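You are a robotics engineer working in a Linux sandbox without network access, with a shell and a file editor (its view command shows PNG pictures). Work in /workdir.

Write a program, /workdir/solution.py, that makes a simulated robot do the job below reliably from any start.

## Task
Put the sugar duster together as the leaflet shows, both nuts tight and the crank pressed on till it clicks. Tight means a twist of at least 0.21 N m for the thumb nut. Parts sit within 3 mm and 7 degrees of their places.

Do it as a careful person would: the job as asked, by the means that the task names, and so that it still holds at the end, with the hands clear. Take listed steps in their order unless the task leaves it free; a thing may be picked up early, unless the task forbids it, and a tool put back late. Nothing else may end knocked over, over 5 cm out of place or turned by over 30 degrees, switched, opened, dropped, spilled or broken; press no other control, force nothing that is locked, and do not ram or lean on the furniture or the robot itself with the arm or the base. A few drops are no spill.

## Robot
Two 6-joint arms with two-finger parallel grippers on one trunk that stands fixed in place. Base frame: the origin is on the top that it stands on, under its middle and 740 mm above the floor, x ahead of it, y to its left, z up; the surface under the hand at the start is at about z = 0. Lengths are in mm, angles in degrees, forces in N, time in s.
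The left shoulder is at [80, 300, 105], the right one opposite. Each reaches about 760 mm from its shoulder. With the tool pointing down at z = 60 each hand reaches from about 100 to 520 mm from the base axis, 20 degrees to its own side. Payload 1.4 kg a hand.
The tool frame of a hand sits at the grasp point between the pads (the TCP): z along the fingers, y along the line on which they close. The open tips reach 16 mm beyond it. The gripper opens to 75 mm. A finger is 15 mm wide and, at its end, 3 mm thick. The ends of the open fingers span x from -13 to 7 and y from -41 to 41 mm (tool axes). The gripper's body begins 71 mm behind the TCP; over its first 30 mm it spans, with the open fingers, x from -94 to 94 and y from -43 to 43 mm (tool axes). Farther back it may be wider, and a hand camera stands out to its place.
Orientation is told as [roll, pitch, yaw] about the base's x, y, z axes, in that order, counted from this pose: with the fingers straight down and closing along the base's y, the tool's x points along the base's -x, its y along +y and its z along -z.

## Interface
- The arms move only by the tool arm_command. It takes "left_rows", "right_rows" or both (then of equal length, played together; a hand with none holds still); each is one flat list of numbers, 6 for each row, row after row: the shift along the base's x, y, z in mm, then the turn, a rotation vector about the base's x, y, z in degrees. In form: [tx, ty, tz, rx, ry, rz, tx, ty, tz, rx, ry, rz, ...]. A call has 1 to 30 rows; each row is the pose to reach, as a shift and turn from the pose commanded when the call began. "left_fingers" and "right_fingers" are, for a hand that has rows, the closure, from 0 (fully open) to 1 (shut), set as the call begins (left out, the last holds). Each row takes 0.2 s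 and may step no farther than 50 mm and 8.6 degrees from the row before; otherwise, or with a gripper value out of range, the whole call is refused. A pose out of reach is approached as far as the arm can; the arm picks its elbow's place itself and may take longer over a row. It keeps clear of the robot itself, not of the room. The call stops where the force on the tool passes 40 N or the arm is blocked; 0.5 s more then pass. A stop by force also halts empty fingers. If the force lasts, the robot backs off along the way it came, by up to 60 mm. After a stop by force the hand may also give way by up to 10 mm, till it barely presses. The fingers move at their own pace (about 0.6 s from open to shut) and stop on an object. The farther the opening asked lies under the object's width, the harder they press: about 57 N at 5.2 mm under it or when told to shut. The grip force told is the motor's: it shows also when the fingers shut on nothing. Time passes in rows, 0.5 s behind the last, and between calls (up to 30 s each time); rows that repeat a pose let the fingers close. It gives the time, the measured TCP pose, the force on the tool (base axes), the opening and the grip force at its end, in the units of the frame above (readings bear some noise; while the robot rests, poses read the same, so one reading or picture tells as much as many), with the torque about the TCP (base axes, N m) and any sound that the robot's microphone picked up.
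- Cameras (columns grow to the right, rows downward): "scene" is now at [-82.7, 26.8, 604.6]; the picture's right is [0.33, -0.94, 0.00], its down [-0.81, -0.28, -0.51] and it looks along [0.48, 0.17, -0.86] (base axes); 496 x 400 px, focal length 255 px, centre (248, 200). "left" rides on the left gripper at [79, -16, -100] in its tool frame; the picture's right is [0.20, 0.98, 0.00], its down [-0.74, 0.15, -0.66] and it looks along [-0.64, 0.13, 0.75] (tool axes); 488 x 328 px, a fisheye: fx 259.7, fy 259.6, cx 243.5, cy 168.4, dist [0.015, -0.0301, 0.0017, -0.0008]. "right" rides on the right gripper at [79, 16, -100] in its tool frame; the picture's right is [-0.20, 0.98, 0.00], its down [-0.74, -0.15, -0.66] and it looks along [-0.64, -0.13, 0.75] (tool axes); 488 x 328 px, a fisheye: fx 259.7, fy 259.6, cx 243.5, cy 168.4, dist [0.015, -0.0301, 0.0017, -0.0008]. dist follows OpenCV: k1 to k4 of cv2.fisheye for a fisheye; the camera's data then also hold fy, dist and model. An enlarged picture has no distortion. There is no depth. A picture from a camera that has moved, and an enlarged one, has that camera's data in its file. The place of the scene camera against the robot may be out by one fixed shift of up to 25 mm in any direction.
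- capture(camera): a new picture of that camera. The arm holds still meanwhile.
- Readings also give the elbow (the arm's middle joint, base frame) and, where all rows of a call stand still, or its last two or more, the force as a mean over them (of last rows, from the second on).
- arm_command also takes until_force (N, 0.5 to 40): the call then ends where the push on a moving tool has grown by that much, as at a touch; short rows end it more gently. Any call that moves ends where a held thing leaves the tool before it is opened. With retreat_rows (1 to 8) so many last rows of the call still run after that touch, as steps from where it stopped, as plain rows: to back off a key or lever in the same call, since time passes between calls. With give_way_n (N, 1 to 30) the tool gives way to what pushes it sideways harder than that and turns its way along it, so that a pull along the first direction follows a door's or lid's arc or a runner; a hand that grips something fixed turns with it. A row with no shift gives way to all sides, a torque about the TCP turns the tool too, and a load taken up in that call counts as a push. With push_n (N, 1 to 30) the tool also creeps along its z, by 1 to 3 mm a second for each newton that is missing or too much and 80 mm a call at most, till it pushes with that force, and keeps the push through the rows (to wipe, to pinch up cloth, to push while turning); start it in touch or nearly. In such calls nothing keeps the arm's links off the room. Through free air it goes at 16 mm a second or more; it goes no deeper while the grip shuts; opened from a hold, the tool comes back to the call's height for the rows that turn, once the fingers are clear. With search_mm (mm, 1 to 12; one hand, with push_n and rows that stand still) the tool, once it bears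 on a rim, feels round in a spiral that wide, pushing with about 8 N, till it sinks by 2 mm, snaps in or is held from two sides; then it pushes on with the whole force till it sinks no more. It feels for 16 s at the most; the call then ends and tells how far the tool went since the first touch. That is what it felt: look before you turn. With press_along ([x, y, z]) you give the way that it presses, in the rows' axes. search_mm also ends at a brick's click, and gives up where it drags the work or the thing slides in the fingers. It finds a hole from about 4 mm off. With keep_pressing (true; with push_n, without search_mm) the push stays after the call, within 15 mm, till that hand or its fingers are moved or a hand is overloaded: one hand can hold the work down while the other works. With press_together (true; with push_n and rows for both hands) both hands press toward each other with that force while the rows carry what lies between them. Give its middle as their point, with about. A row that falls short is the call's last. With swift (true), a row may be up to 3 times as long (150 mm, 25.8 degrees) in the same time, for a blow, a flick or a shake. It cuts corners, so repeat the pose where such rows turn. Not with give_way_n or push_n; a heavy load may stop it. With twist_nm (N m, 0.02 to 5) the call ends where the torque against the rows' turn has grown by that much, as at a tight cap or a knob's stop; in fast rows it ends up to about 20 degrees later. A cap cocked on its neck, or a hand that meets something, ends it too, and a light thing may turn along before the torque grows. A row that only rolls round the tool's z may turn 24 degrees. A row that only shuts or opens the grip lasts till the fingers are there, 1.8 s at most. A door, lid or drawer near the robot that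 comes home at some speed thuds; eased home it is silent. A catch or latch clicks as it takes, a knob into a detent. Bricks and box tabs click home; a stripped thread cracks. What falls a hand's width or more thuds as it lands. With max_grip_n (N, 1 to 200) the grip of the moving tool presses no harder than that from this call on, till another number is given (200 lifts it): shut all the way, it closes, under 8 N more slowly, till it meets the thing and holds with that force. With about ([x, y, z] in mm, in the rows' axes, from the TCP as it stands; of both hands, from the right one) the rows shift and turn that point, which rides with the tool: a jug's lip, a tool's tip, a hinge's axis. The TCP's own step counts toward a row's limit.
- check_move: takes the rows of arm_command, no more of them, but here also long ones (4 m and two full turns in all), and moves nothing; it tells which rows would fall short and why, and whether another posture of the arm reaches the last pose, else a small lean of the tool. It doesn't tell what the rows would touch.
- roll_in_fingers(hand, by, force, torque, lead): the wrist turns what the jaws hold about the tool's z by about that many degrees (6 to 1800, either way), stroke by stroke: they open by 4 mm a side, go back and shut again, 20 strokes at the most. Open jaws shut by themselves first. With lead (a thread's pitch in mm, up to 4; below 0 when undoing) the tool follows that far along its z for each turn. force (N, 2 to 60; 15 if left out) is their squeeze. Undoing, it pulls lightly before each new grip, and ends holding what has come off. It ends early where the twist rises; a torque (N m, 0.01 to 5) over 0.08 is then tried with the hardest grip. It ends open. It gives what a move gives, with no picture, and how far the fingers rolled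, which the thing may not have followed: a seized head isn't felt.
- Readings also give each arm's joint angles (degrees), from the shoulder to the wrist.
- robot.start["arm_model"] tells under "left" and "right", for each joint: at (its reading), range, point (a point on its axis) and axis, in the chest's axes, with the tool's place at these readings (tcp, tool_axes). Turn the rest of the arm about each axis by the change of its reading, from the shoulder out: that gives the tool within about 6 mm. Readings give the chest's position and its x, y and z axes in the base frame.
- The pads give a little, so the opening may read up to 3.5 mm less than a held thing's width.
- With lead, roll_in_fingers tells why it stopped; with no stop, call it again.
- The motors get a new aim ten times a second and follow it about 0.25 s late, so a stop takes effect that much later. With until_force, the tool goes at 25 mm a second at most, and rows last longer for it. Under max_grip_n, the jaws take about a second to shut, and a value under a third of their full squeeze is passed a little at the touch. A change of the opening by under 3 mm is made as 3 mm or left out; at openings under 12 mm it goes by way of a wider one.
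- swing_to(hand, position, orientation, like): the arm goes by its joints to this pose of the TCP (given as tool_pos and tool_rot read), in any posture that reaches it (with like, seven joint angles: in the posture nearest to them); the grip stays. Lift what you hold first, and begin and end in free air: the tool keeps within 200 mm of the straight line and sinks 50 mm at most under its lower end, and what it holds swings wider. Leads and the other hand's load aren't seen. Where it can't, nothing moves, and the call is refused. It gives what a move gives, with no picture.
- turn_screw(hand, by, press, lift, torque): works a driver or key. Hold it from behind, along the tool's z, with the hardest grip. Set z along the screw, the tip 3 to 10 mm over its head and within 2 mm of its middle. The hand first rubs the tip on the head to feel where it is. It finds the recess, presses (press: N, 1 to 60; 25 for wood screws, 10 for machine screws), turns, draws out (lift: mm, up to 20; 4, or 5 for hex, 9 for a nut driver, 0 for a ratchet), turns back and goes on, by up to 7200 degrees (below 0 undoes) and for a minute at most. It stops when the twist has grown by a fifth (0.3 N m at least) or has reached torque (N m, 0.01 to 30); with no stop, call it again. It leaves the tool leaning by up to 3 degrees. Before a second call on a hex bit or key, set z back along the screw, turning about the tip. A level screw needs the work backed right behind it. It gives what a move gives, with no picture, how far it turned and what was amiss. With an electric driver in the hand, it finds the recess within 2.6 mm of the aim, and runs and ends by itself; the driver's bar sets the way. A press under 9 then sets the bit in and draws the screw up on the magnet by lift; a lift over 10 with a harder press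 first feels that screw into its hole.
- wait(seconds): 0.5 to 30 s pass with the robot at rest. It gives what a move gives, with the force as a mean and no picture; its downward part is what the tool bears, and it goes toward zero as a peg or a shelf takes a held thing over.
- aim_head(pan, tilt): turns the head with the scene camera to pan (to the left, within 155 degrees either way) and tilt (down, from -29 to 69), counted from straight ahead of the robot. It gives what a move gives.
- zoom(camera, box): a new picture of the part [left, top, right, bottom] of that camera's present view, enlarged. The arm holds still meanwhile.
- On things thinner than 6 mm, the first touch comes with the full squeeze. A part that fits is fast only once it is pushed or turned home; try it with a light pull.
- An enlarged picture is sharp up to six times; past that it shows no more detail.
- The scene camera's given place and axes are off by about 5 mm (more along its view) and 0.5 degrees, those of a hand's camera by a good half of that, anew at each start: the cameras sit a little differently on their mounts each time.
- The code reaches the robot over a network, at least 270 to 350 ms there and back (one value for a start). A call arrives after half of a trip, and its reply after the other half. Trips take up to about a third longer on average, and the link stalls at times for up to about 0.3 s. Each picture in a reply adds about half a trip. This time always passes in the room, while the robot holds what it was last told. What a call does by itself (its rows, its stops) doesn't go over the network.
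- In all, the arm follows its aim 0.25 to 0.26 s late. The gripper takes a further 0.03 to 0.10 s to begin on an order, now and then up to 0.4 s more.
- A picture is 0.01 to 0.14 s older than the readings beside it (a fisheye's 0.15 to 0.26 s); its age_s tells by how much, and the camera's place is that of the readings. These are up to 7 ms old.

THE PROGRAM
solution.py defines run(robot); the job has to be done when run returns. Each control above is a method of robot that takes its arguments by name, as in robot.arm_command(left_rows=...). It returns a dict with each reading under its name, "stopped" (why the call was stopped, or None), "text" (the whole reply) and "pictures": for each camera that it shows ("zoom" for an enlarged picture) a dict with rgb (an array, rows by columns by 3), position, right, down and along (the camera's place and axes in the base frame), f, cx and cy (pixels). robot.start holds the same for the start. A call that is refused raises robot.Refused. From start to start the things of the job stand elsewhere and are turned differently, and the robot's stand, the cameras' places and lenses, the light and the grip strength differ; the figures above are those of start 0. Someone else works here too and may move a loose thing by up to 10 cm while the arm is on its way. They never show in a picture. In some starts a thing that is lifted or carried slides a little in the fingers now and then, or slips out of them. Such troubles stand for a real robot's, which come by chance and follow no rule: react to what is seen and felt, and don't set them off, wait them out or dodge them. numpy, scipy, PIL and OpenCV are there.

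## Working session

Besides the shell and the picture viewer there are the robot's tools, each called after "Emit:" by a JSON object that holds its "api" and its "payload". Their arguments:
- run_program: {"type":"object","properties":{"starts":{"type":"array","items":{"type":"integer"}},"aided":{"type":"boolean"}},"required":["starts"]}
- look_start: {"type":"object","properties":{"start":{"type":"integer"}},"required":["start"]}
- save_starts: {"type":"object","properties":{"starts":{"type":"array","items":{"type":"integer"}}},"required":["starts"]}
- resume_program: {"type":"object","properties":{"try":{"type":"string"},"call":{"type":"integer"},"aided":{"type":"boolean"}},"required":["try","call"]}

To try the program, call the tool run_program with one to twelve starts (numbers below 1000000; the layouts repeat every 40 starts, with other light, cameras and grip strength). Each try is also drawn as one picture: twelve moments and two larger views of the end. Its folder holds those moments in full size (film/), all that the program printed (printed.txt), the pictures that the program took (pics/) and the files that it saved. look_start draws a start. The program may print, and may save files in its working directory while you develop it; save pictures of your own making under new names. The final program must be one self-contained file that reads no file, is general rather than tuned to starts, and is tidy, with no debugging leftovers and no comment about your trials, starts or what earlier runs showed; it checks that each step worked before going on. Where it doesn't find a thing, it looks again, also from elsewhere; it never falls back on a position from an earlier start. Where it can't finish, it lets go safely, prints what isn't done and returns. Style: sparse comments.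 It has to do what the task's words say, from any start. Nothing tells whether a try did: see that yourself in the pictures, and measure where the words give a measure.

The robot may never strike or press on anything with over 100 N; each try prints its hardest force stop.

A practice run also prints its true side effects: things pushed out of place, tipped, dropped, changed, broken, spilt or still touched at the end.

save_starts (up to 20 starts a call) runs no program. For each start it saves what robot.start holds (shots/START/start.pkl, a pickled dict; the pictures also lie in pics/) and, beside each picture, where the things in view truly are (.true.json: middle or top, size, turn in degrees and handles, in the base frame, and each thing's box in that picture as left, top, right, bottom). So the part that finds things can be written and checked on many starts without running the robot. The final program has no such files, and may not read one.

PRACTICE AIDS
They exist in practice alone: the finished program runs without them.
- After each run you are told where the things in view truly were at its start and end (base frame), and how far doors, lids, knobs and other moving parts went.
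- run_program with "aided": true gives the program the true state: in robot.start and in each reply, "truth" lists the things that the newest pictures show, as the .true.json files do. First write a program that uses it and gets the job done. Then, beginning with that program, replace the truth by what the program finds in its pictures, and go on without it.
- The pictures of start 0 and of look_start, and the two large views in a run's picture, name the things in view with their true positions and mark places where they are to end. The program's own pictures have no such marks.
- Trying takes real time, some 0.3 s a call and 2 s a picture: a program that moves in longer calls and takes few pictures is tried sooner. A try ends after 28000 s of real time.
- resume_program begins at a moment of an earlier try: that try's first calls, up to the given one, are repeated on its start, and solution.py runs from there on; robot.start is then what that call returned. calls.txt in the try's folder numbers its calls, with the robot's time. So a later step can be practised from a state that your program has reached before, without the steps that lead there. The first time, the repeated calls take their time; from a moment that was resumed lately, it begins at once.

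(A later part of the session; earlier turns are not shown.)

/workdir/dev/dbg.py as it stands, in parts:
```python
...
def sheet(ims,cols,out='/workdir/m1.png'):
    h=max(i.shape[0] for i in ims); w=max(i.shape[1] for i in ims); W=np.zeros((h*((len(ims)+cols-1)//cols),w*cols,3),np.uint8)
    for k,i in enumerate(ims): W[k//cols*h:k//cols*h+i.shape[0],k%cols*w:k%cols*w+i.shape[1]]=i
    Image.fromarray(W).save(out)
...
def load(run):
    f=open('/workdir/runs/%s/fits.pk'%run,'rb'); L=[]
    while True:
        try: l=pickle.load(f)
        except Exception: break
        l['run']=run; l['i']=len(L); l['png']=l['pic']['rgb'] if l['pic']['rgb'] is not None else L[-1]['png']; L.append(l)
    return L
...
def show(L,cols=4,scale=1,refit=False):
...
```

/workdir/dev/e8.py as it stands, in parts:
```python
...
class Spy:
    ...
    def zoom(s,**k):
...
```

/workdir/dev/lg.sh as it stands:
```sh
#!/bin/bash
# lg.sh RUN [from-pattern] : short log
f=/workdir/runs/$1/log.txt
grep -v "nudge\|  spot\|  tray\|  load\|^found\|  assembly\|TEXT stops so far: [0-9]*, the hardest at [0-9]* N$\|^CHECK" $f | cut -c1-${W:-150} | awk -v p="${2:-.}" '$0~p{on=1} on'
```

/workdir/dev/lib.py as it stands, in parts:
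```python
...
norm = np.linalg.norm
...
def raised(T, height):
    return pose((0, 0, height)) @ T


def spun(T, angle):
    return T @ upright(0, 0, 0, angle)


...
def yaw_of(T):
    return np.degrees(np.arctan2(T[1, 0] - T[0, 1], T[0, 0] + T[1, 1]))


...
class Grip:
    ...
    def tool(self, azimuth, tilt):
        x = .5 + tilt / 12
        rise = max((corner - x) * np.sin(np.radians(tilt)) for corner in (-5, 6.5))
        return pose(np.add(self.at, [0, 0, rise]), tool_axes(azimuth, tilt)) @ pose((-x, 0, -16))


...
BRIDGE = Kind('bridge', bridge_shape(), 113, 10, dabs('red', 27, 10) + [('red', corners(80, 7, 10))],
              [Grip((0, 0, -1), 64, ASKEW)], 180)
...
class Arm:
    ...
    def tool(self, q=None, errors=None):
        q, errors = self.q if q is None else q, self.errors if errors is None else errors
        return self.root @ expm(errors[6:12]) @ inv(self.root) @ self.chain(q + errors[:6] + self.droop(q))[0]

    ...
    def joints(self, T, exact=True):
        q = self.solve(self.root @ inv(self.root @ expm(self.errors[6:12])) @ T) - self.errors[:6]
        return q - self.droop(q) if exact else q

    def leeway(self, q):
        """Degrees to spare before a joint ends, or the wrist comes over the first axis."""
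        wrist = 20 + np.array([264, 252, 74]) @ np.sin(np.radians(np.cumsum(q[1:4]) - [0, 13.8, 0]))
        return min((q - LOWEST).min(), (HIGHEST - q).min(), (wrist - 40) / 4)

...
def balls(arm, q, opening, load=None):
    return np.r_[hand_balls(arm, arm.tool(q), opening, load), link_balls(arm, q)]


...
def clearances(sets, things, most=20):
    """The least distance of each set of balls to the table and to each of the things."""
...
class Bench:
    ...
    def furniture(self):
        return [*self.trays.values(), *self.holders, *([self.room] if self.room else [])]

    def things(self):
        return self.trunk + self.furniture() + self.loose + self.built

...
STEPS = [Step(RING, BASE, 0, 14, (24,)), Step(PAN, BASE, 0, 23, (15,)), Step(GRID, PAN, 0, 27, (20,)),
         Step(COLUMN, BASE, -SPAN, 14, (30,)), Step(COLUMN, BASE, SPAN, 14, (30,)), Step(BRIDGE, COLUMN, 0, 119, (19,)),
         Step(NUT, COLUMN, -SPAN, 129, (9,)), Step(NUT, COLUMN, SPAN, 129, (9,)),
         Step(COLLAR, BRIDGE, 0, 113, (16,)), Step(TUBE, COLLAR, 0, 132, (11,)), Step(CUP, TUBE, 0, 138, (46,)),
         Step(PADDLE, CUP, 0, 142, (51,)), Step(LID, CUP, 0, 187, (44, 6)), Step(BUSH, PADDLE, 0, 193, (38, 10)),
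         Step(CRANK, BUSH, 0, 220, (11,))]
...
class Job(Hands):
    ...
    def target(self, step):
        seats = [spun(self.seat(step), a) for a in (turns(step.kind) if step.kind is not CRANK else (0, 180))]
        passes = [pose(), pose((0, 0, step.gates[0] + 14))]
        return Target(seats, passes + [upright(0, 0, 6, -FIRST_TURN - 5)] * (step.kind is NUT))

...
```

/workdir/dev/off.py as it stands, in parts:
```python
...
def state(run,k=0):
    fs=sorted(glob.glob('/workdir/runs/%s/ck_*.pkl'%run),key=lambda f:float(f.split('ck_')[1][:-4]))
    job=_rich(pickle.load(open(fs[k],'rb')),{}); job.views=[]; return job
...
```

View /workdir/m1.png

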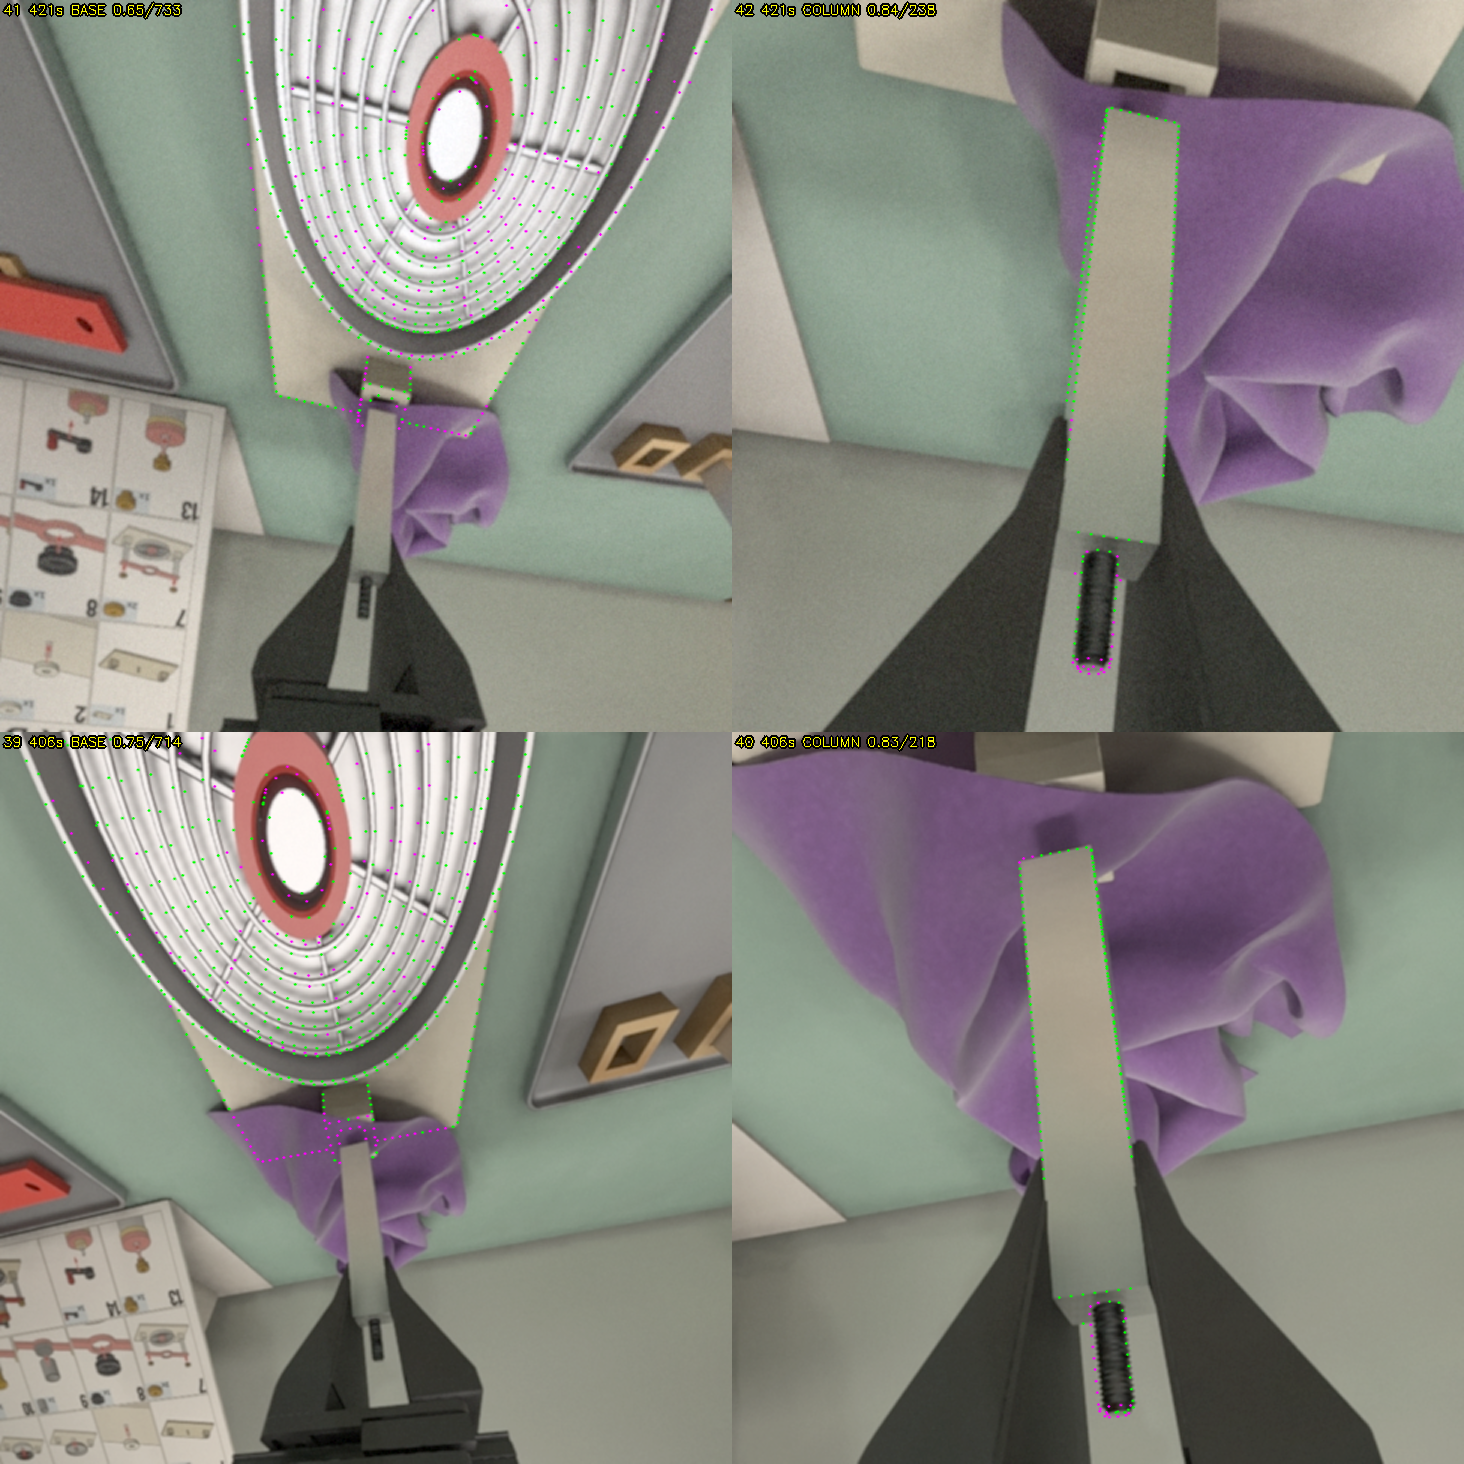

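```bash
cd /workdir/dev && cat > t35.py <<'E'
from dbg import *
import json,glob
ims=[]
for s in (7,15,12):
    L=[l for l in load('034_start%d'%s) if l['group'][0][0]=='BASE']
    print(s,[(l['tag'][:4],int(l['t'])) for l in L][:14])
for s in (7,15,12):
    fs=sorted(glob.glob('/workdir/runs/034_start%d/pics/*zoom.png'%s)); print(len(fs))
    ims+= [np.array(Image.open(fs[k]).convert('RGB')) for k in (8,9,11)]
sheet(ims,3)
for s in range(20):
    d={}
    for f in glob.glob('/workdir/shots/%d/pics/*.true.json'%s):
        j=json.load(open(f))
        for t in j if isinstance(j,list) else j['things']: d[t['name']]=t
    b=d['duster base']; c=np.array(b['centre'][:2]); u=np.array([np.cos(np.radians(b['yaw'])),np.sin(np.radians(b['yaw']))]); far=max((c+98*u,c-98*u),key=lambda p:p[0])
    print(s,c,b['yaw'],far.round(),d.get('hopper bridge',{}).get('centre'),d.get('hopper bridge',{}).get('yaw'),d.get('napkin',{}).get('centre'))
E
python3 t35.py
```

```text
7 [('bear', 241), ('bear', 260), ('catc', 293), ('catc', 310), ('wire', 343), ('wire', 368), ('colu', 396), ('colu', 421), ('colu', 446), ('colu', 469), ('colu', 490), ('colu', 520), ('colu', 584), ('colu', 584)]
15 [('bear', 246), ('bear', 266), ('catc', 291), ('catc', 307), ('wire', 337), ('wire', 359), ('colu', 384), ('colu', 405), ('colu', 426), ('colu', 445), ('colu', 466), ('colu', 486), ('colu', 539), ('colu', 539)]
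12 [('bear', 196), ('bear', 216), ('catc', 247), ('catc', 262), ('wire', 298), ('wire', 318), ('colu', 348), ('colu', 372), ('colu', 391), ('colu', 415), ('colu', 440), ('colu', 464), ('colu', 518), ('colu', 518)]
168
165
202
0 [325. 182.] -82.0 [339.  85.] [488.0, -110.0, 17.0] -90.0 None
1 [346.  91.] -98.0 [360. 188.] [488.0, -210.0, 17.0] -90.0 None
2 [321. 183.] -102.0 [341. 279.] [488.0, -110.0, 17.0] -90.0 None
3 [353.  97.] -89.0 [355.  -1.] [488.0, -210.0, 17.0] -90.0 None
4 [373. -40.] 175.0 [471. -49.] [488.0, -310.0, 17.0] -90.0 None
5 [ 374. -134.] -51.0 [ 436. -210.] [706.0, -228.0, 17.0] -45.0 [553.0, 94.0, 21.0]
6 [ 376. -213.] -108.0 [ 406. -120.] [488.0, -510.0, 17.0] -90.0 None
7 [390. 173.] 178.0 [488. 170.] [488.0, -110.0, 17.0] -90.0 None
8 [344.  93.] -92.0 [347. 191.] [488.0, -210.0, 17.0] -90.0 None
9 [369. 190.] 21.0 [460. 225.] [488.0, -110.0, 17.0] -90.0 None
10 [380.  93.] -139.0 [454. 157.] [488.0, -210.0, 17.0] -90.0 None
11 [326. 188.] -77.0 [348.  93.] [488.0, -110.0, 17.0] -90.0 None
12 [ 395. -209.] 156.0 [ 485. -249.] [488.0, -510.0, 17.0] -90.0 None
13 [286. 144.] -93.0 [291. 242.] [438.0, -160.0, 17.0] -90.0 None
14 [299.  74.] -87.0 [304. -24.] [488.0, -210.0, 17.0] -90.0 None
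15 [ 346. -217.] 176.0 [ 444. -224.] [438.0, -560.0, 17.0] -90.0 None
16 [354. 178.] -98.0 [368. 275.] [488.0, -110.0, 17.0] -90.0 None
17 [ 362. -180.] -174.0 [ 459. -170.] [488.0, -510.0, 17.0] -90.0 None
18 [373. 187.] -148.0 [456. 239.] [488.0, -110.0, 17.0] -90.0 None
19 [349.  85.] -86.0 [356. -13.] [488.0, -210.0, 17.0] -90.0 None
```

View /workdir/m1.png

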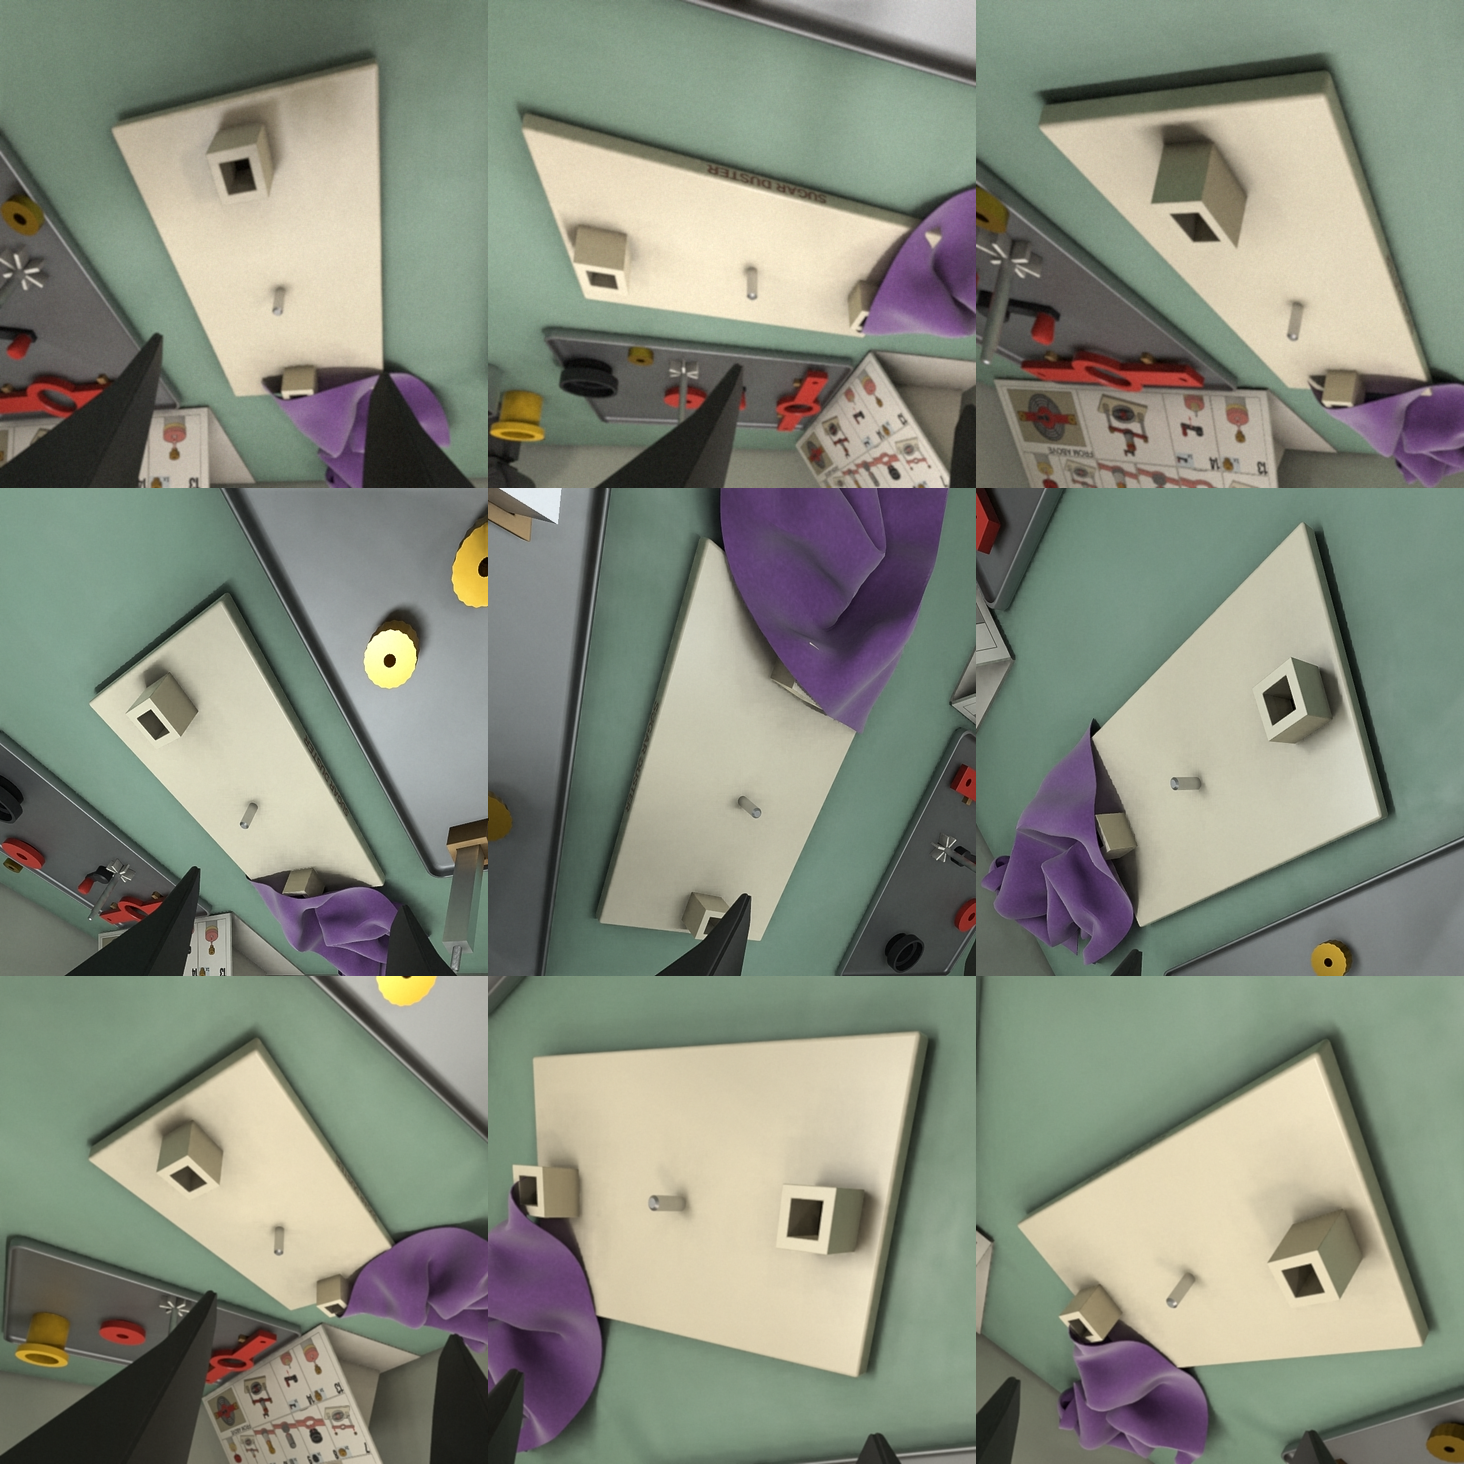

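```bash
cd /workdir/dev && cat > t36.py <<'E'
exec(open('off.py').read())
job=state('034_start5',-1)
for t in job.loose+job.furniture(): print(t.kind.name,t.T[:3,3].round(),'%.0f'%yaw_of(t.T),end='; ')
print()
b=[t for t in job.loose if t.kind is BRIDGE][0]
step=STEPS[5]; tg=job.target(step)
a=job.arms[1]
import itertools
for tilt in (27,35,43,48,55,62,70):
  for az in (-48,-35,-20,0,20,35,48):
    for k in (0,180):
        G=BRIDGE.grips[0].tool(az,tilt); qs=[a.joints(raised(spun(b.T,k)@G,h)) for h in (0,37)]
        err=max(norm((a.tool(q)-raised(spun(b.T,k)@G,h))[:3,3]) for q,h in zip(qs,(0,37)))
        if min(a.leeway(q) for q in qs)>-3:
            others=[t for t in job.things() if t is not b]
            g=clearances([np.vstack([balls(a,q,75) for q in qs])],others)[0]
            print(tilt,az,k,qs[0].round(),'lee %.0f'%min(a.leeway(q) for q in qs),'%.1f'%g.min(),(['table']+[t.kind.name for t in others])[g.argmin()])
E
python3 t36.py; tail -32 ../runs/034_start11/log.txt | cut -c1-150 | grep -v "^found\|~~\|\^^"; W=150 ./lg.sh 034_start9 "DONE lid" | head -64
```

```text
thumb nut [207.  33.   4.] 0; thumb nut [244.  61.   4.] -0; lid [ 592. -336.    4.] 0; sieve cup [ 427. -441.    0.] 0; bridge [ 700. -227.   12.] 135; bush [ 500. -283.    4.] 0; spout collar [ 602. -458.    4.] -0; crank [ 554. -278.    4.] 128; hopper tube [ 632. -524.    0.] -0; hopper tray [ 615. -315.    0.] 45; pan tray [185. 115.   0.] 45; holder [346. 135.   4.] 44; holder [308. 178.   4.] 45; room [ 616. -310.    0.] 45; 
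48 35 180 [ 10.  60.  49.  25. 105.  13.] lee 18 -1.0 hopper tray
48 48 180 [ 7. 57. 53. 21. 94.  2.] lee 24 0.5 hopper tray
55 20 180 [ 13.  59.  53.  19. 121.  24.] lee 25 -9.5 hopper tray
55 35 180 [ 10.  53.  65.   8. 107.  12.] lee 38 -17.5 hopper tray
55 48 180 [ 7. 52. 69.  4. 94.  2.] lee 42 -9.8 hopper tray
62 20 180 [ 14.  55.  66.   3. 124.  21.] lee 40 -23.5 table
62 35 180 [ 11.  50.  77.  -7. 109.  10.] lee 51 -23.5 table
62 48 180 [  7.  49.  80. -11.  94.   2.] lee 55 -23.5 table
70 0 180 [ 19.  67.  47.  16. 148.  35.] lee 20 -44.0 table
70 20 180 [ 15.  53.  77. -15. 128.  16.] lee 50 -44.0 table
70 35 180 [ 12.  49.  86. -24. 111.   8.] lee 62 -44.0 table
70 48 180 [  8.  48.  90. -27.  95.   1.] lee 61 -44.0 table
   TRUTH square column [495. 390.  66.] -90.0 {'tilt': 0}
   TRUTH thumb nut [428. 409.  11.] -127.0 {'tilt': 0}
Traceback (most recent call last):
  File "solution.py", line 1905, in run
    job=JOB[0]=Job(robot); job.survey(); compare(job); checkpoint(job,'survey')
  File "solution.py", line 1207, in survey
    self.calibrate(arm)
  File "solution.py", line 1083, in calibrate
    self.travel(arm, options[choice], opening=75)
  File "solution.py", line 1036, in travel
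    raise Trouble('there is no clear way for the arm')
<run_path>.Trouble: there is no clear way for the arm

DONE lid
bush left cost 9.4 tilt 39 42 1620.5
  at grip [-1.39 -0.04 -0.66  0.3  -0.41  0.37]
  opening 22.1 24
  paddle 0.83/107 [-0.07  0.18  0.12 -0.03 -0.   -0.  ]
  paddle 0.78/127 [ 0.46 -0.8   0.27  0.08  0.07  0.  ]
  over gate [-0.28  0.2  -2.    0.01 -1.21 -0.68]
  sink to 34.5 at 28.49 [ -0.12   0.56 -28.49   0.07  -0.13  -0.2 ] [ 3.  -0.6  3.4]
   TRUTH stirring paddle [369. 189. 187.] -98.0 {'tilt': 4}
  paddle 0.69/77 [ 1.69  0.5   0.82 -0.03  0.23 -0.  ]
  over gate [-15.23   5.82 -19.16   1.4    5.6    0.96]
  sink to 6.5 at 28.79 [-23.05  10.08 -28.79   2.64   7.7    0.45] [-2.1  2.4 12.1]
  sink to 6.5 at 29.47 [-18.78   8.77 -29.47   2.61   7.57   0.48] [ 1.6  0.5 11.4]
  sink to 6.5 at 29.25 [-16.     8.02 -29.25   2.67   7.17   0.26] [ 0.2  0.7 10.8]
  sink to 6.5 at 28.98 [-15.9    7.63 -28.98   2.72   6.94   0.03] [ 0.3  1.6 11.5]
   TRUTH stirring paddle [372. 187. 187.] -99.0 {'tilt': 4}
   TRUTH hopper lid [370. 187. 195.] -51.0 {'tilt': 1}
  paddle 0.45/92 [ 1.47  0.17  0.7  -0.05  0.18 -0.  ]
  paddle 0.60/75 [ 2.35  0.48  0.5  -0.08  0.29  0.  ]
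  over gate [-12.14   5.25 -18.1    1.82   4.91   0.29]
  sink to 6.5 at 24.30 [-21.17   8.18 -24.3    2.66   6.85   0.08] [-1.7  0.1 12.3]
  sink to 6.5 at 27.22 [-13.6    5.64 -27.22   1.11   2.53   0.15] [-2.2 -0.2 11.4]
  sink to 6.5 at 28.33 [-13.9    4.65 -28.33   2.58   6.63  -0.17] [-2.3 -1.4 13.1]
  sink to 6.5 at 28.73 [-14.54   4.88 -28.73   2.62   6.94  -0.29] [-0.1 -0.7 12.2]
   TRUTH sieve cup [370. 187. 165.] 84.0 {'tilt': 1}
  paddle 0.53/83 [-0.18 -0.52 -0.35  0.03 -0.05 -0.  ]
  over gate [ -4.38   2.8  -14.24   1.4    3.62   0.62]
  sink to 6.5 at 27.18 [-15.7    5.22 -27.18   2.71   7.07   0.  ] [ 0.7  0.1 13.3]
  sink to 6.5 at 24.23 [-10.3    3.2  -24.23   2.18   5.62  -0.02] [-2.6  0.8 14.9]
  sink to 6.5 at 24.34 [-10.32   3.43 -24.34   2.33   5.85  -0.17] [-2.   0.5 14. ]
  sink to 6.5 at 24.53 [-10.38   3.05 -24.53   2.17   5.79  -0.36] [-1.8  0.6 13.7]
  paddle 0.51/80 [-1.21 -0.57 -1.    0.06 -0.18 -0.  ]
  over gate [ -6.6    3.06 -12.38   0.58   3.52   1.05]
  sink to 6.5 at 22.38 [-16.26   6.56 -22.38   2.09   5.64   0.3 ] [-5.1  0.3 14.3]
  sink to 6.5 at 22.57 [ -7.52   2.1  -22.57   1.57   4.96   0.23] [-1.5 -0.1 15.4]
  sink to 6.5 at 22.18 [ -6.77   1.32 -22.18   1.55   4.98   0.05] [-3.6 -0.1 14.5]
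  sink to 6.5 at 21.26 [ -4.06   1.91 -21.26  -0.03   0.6    0.07] [-1.6 -0.4 14.9]
  paddle 0.87/53 [-0.06  0.87 -0.   -0.06  0.01 -0.  ]
  over gate [ -4.31   2.55 -11.62   0.91   4.01   0.28]
  sink to 6.5 at 19.93 [-14.1    5.83 -19.93   1.55   4.79   0.42] [-3.   1.3 18.9]
  sink to 6.5 at 20.16 [ -3.79   2.34 -20.16   0.05   0.84   0.41] [-4.1  2.1 15.6]
  sink to 6.5 at 20.41 [ -3.83   2.04 -20.41  -0.09   0.82   0.43] [-4.2  1.2 14.9]
  sink to 6.5 at 20.44 [ -4.11   2.25 -20.44   0.08   0.72   0.19] [-2.9  1.3 16.2]
  paddle 0.83/47 [ 0.27 -0.19 -0.    0.06  0.05 -0.  ]
  over gate [ -4.37   1.42 -10.63   1.01   3.59  -0.21]
  sink to 6.5 at 21.65 [-13.72   4.75 -21.65   1.62   4.77  -0.29] [-4.4  0.9 15.2]
  sink to 6.5 at 19.68 [ -6.37   2.35 -19.68   1.54   4.38  -0.22] [-2.5 -0.5 17.7]
  sink to 6.5 at 20.00 [ -4.45   1.52 -20.    -0.01   1.03   0.06] [-4.1  0.5 15.5]
  sink to 6.5 at 20.03 [ -4.45   1.4  -20.03   0.     0.87  -0.14] [-4.5  1.5 17.1]
TROUBLE the bush does not go in 1837.0
   TRUTH spout collar [315. 107.  47.] -102.0 {'tilt': 113}
   TRUTH hopper tube [324.  74.  37.] -154.0 {'tilt': 91}
   TRUTH sieve cup [337.  46.  38.] -153.0 {'tilt': 85}
   TRUTH stirring paddle [ 383. -130.   23.] -158.0 {'tilt': 102}
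   TRUTH hopper lid [ 374. -112.   31.] 29.0 {'tilt': 101}
   TRUTH crank handle [ 439. -123.   14.] -119.0 {'tilt': 87}
TROUBLE the bush has slipped 1846.2
   TRUTH stirring paddle [ 363. -108.   26.] -154.0 {'tilt': 103}
   TRUTH hopper lid [353. -95.  30.] 41.0 {'tilt': 125}
TROUBLE the bush has slipped 1854.3
   TRUTH stirring paddle [339. -76.  30.] -157.0 {'tilt': 74}
   TRUTH hopper lid [333. -62.  26.] 20.0 {'tilt': 52}
TROUBLE the bush has slipped 1863.7
TROUBLE the bush has slipped 1871.6
```

View /workdir/runs/034_start5/film.png

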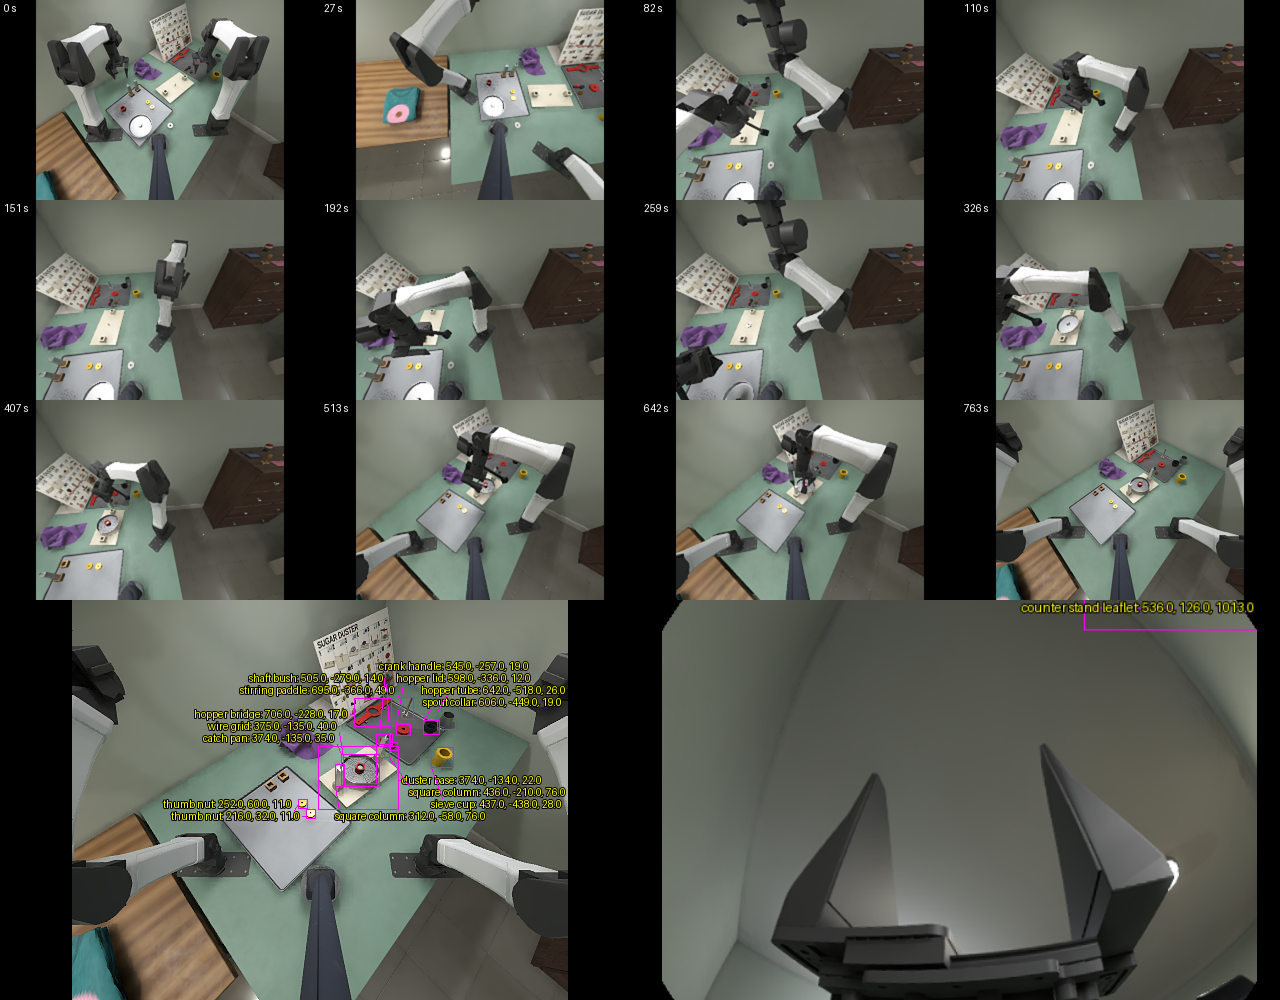

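```bash
cd /workdir && for s in 0 12 3; do echo == $s; grep -v "nudge" runs/034_start$s/log.txt | awk '/TEXT heard: snap/{on=1} on' | cut -c1-130 | grep -v "follow\|^CHECK\|^  assembly\|TRUTH [sh]\|^  lid" | head -$((s==0?18:30)); done; for s in 6 10 13 14; do echo == $s; grep "OFFSETS\|centre\|TRUTH crank" runs/034_start$s/log.txt | cut -c1-100; done
```

```text
== 0
   TEXT heard: snap
  press 20 [ 2.44 -0.63  9.29 -0.74 -1.43  0.31] [-1.7  1.6 24.1] 20.8
   TRUTH crank handle [332. 161. 235.] -82.0 {'tilt': 0}
  crank 0.74/247 [-1.37 -0.41 -0.64 -0.06 -0.46  0.24]
  PLACED [  -1.46   -2.82   -0.64   -0.72    0.09 -179.76]
DONE crank
  OFFSETS [-0.69 -2.29  0.  ] [-0.94 -2.02  0.  ]
  spot crank 0.76/290 [ 1.06 -0.34  0.45  0.04 -0.15  0.93]
  at grip [ 0.14  0.17 -0.89  0.11  0.25 -0.16]
   TRUTH crank handle [342. 161. 235.] -62.0 {'tilt': 3}
  centre [-4.03  1.65]
   TRUTH crank handle [339. 162. 235.] -62.0 {'tilt': 3}
  centre [-1.27  0.88]
  centre [-1.09  0.72]
  OFFSETS [-1.11 -1.01  0.  ] [-1.16 -0.6   0.  ]
  spot crank 0.42/292 [ 1.3  -0.51  0.12 -0.03  0.08 -0.86]
TROUBLE the crank is not where it was seen 1724.7
  OFFSETS [-1.39 -1.76  0.  ] [-0.35 -1.5   0.  ]
== 12
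   TEXT heard: snap
  press 20 [ 4.57  0.92  9.39  0.52 -1.52 -0.04] [ 0.4  0.  24.1] 20.8
   TRUTH crank handle [ 412. -214.  235.] -11.0 {'tilt': 0}
  crank 0.38/233 [-3.93  0.56 -0.81  0.05 -0.07 -0.01]
  PLACED [ -1.56   2.92  -0.    -0.    -0.   180.  ]
  crank 0.43/277 [-2.98  0.07 -0.28  0.17 -0.24 -0.03]
  PLACED [ -1.56   2.92  -0.     0.    -0.   180.  ]
DONE crank
  OFFSETS [1.44 2.15 0.  ] [2.13 2.83 0.  ]
  spot crank 0.39/234 [ 1.48 -1.14  0.27  0.02 -0.01  0.1 ]
TROUBLE the crank is not where it was seen 2408.9
  OFFSETS [2.36 1.06 0.  ] [-0.89  2.28  0.  ]
  spot crank 0.40/154 [ 1.8   3.49  3.34 -0.02 -0.06  2.56]
TROUBLE the crank is not where it was seen 2456.1
  OFFSETS [1.04 0.37 0.  ]
== 3
   TEXT heard: snap
  press 20 [ 3.63 -1.27 10.76 -0.87 -0.96  0.2 ] [-0.3  1.3 22.4] 21.0
   TRUTH crank handle [352.  77. 235.] -89.0 {'tilt': 0}
  crank 0.71/252 [-0.88 -0.58 -0.02 -0.15 -0.54 -0.59]
  PLACED [  1.83  -0.17  -0.02   0.84  -0.24 179.4 ]
DONE crank
  OFFSETS [0.4 1.6 0. ] [0.39 1.52 0.  ]
  spot crank 0.50/303 [ 0.19  2.46 -0.41  0.01 -0.2   1.86]
  at grip [-0.23  0.98  3.94  0.59 -0.74 -0.09]
  centre [0.94 0.92]
  centre [-0.13  0.84]
  centre [0.19 0.59]
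  OFFSETS [-0.57  0.72  0.  ] [-0.35  0.19  0.  ]
== 6
   TRUTH crank handle [ 368. -234.  235.] -107.0 {'tilt': 0}
  OFFSETS [-1.51  1.03  0.  ] [-2.57  1.35  0.  ]
  centre [1.8  1.51]
  centre [0.95 0.45]
  centre [ 0.61 -0.54]
  OFFSETS [0.51 0.15 0.  ] [-0.57  0.54  0.  ]
== 10
   TRUTH crank handle [364.  80. 235.] -137.0 {'tilt': 0}
  OFFSETS [0.74 0.71 0.  ] [0.55 0.64 0.  ]
== 13
   TRUTH crank handle [285. 168. 235.] 88.0 {'tilt': 0}
  OFFSETS [1.03 2.53 0.  ] [1.52 2.53 0.  ]
  centre [ 2.48 -1.21]
  centre [ 0.49 -0.47]
  OFFSETS [0.57 0.46 0.  ] [1.03 1.11 0.  ]
== 14
   TRUTH crank handle [299.  54. 235.] -87.0 {'tilt': 0}
  OFFSETS [0.7  1.28 0.  ] [0.99 1.15 0.  ]
  centre [1.21 0.13]
  OFFSETS [0.13 0.21 0.  ] [0.62 0.1  0.  ]
```

```bash
cd /workdir/dev && cat > t35.py <<'E'
from dbg import *
S=[]
for s in (0,12):
    L=[l for l in load('034_start%d'%s) if l['tag']=='crank' and l['group'][0][0]=='CRANK']
    print([(int(l['t']),'%.2f/%d'%(l['share'],l['count']),int(yaw_of(l['T']))) for l in L])
    S+=[l for l in L if l['T'][2,3]<225 and l['T'][2,3]>200][:3]
show(S,cols=3,scale=1)
E
python3 t35.py; grep -v nudge ../runs/034_start10/log.txt | grep -B7 -A12 "has slipped" | cut -c1-140
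```

```text
[(1567, '0.84/160', -87), (1570, '0.81/273', -87), (1582, '0.34/173', -86), (1582, '0.72/68', -68), (1589, '0.79/104', -79), (1592, '0.81/105', -80), (1617, '0.74/247', -80), (1658, '0.76/290', -79), (1724, '0.42/292', -80), (1780, '0.46/287', -82), (1838, '0.42/293', -82), (1892, '0.43/289', -81), (1945, '0.42/283', -80), (1997, '0.52/263', -79)]
[(2302, '0.79/151', -89), (2305, '0.71/255', -89), (2318, '0.70/76', -89), (2324, '0.92/89', -23), (2327, '0.93/90', -23), (2356, '0.38/233', -23), (2362, '0.43/277', -24), (2408, '0.39/234', -23), (2456, '0.40/154', -20)]
  spot crank 0.57/253 [-0.04  0.37 -0.11 -0.02 -0.07  0.07]
  at grip [-0.47  0.86  1.19 -0.28  0.32 -0.2 ]
  opening 20.7 22
  load 0.61/186 [ 0.17  0.89  1.14 -1.06 -1.   -0.58]
  assembly 0.74/337 [-0.19  3.48  0.28 -0.04 -0.07  0.13]
  load 0.53/224 [ 0.07  0.02 -0.07 -0.06 -0.01 -0.1 ]
  load 0.53/152 [-0.13  0.02 -0.06 -0.29 -0.04 -0.06]
TROUBLE the crank has slipped 1491.0
  load 0.62/198 [ 0.17 -0.   -0.03 -0.12  0.04 -0.09]
  put down [ 0.09  1.55 -1.58  0.14  0.21 -0.01]
  spot crank 0.59/224 [-1.76 -0.43  0.91 -0.05 -0.06  0.2 ]
follow base 0.72/899 [-1.65 -3.02 -0.39  0.06  0.05 -1.06]
  spot crank 0.64/154 [ 1.36 -1.57 -0.7  -0.   -0.06  0.12]
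  tray 0.91/224 [ 1.16  3.08 -0.1   0.   -0.   -0.8 ]
crank right cost 8.6 tilt 48 40 1533.3
  spot crank 0.57/277 [-0.09  0.31 -0.52 -0.03 -0.13 -0.47]
  at grip [-0.55  0.12 -1.04 -0.85  0.81 -0.08]
  opening 20.7 22
  load 0.57/224 [-0.55  0.76  1.52 -0.73 -1.05  0.12]
  load 0.61/179 [-0.67  0.44  1.54 -1.18 -1.05  0.36]
```

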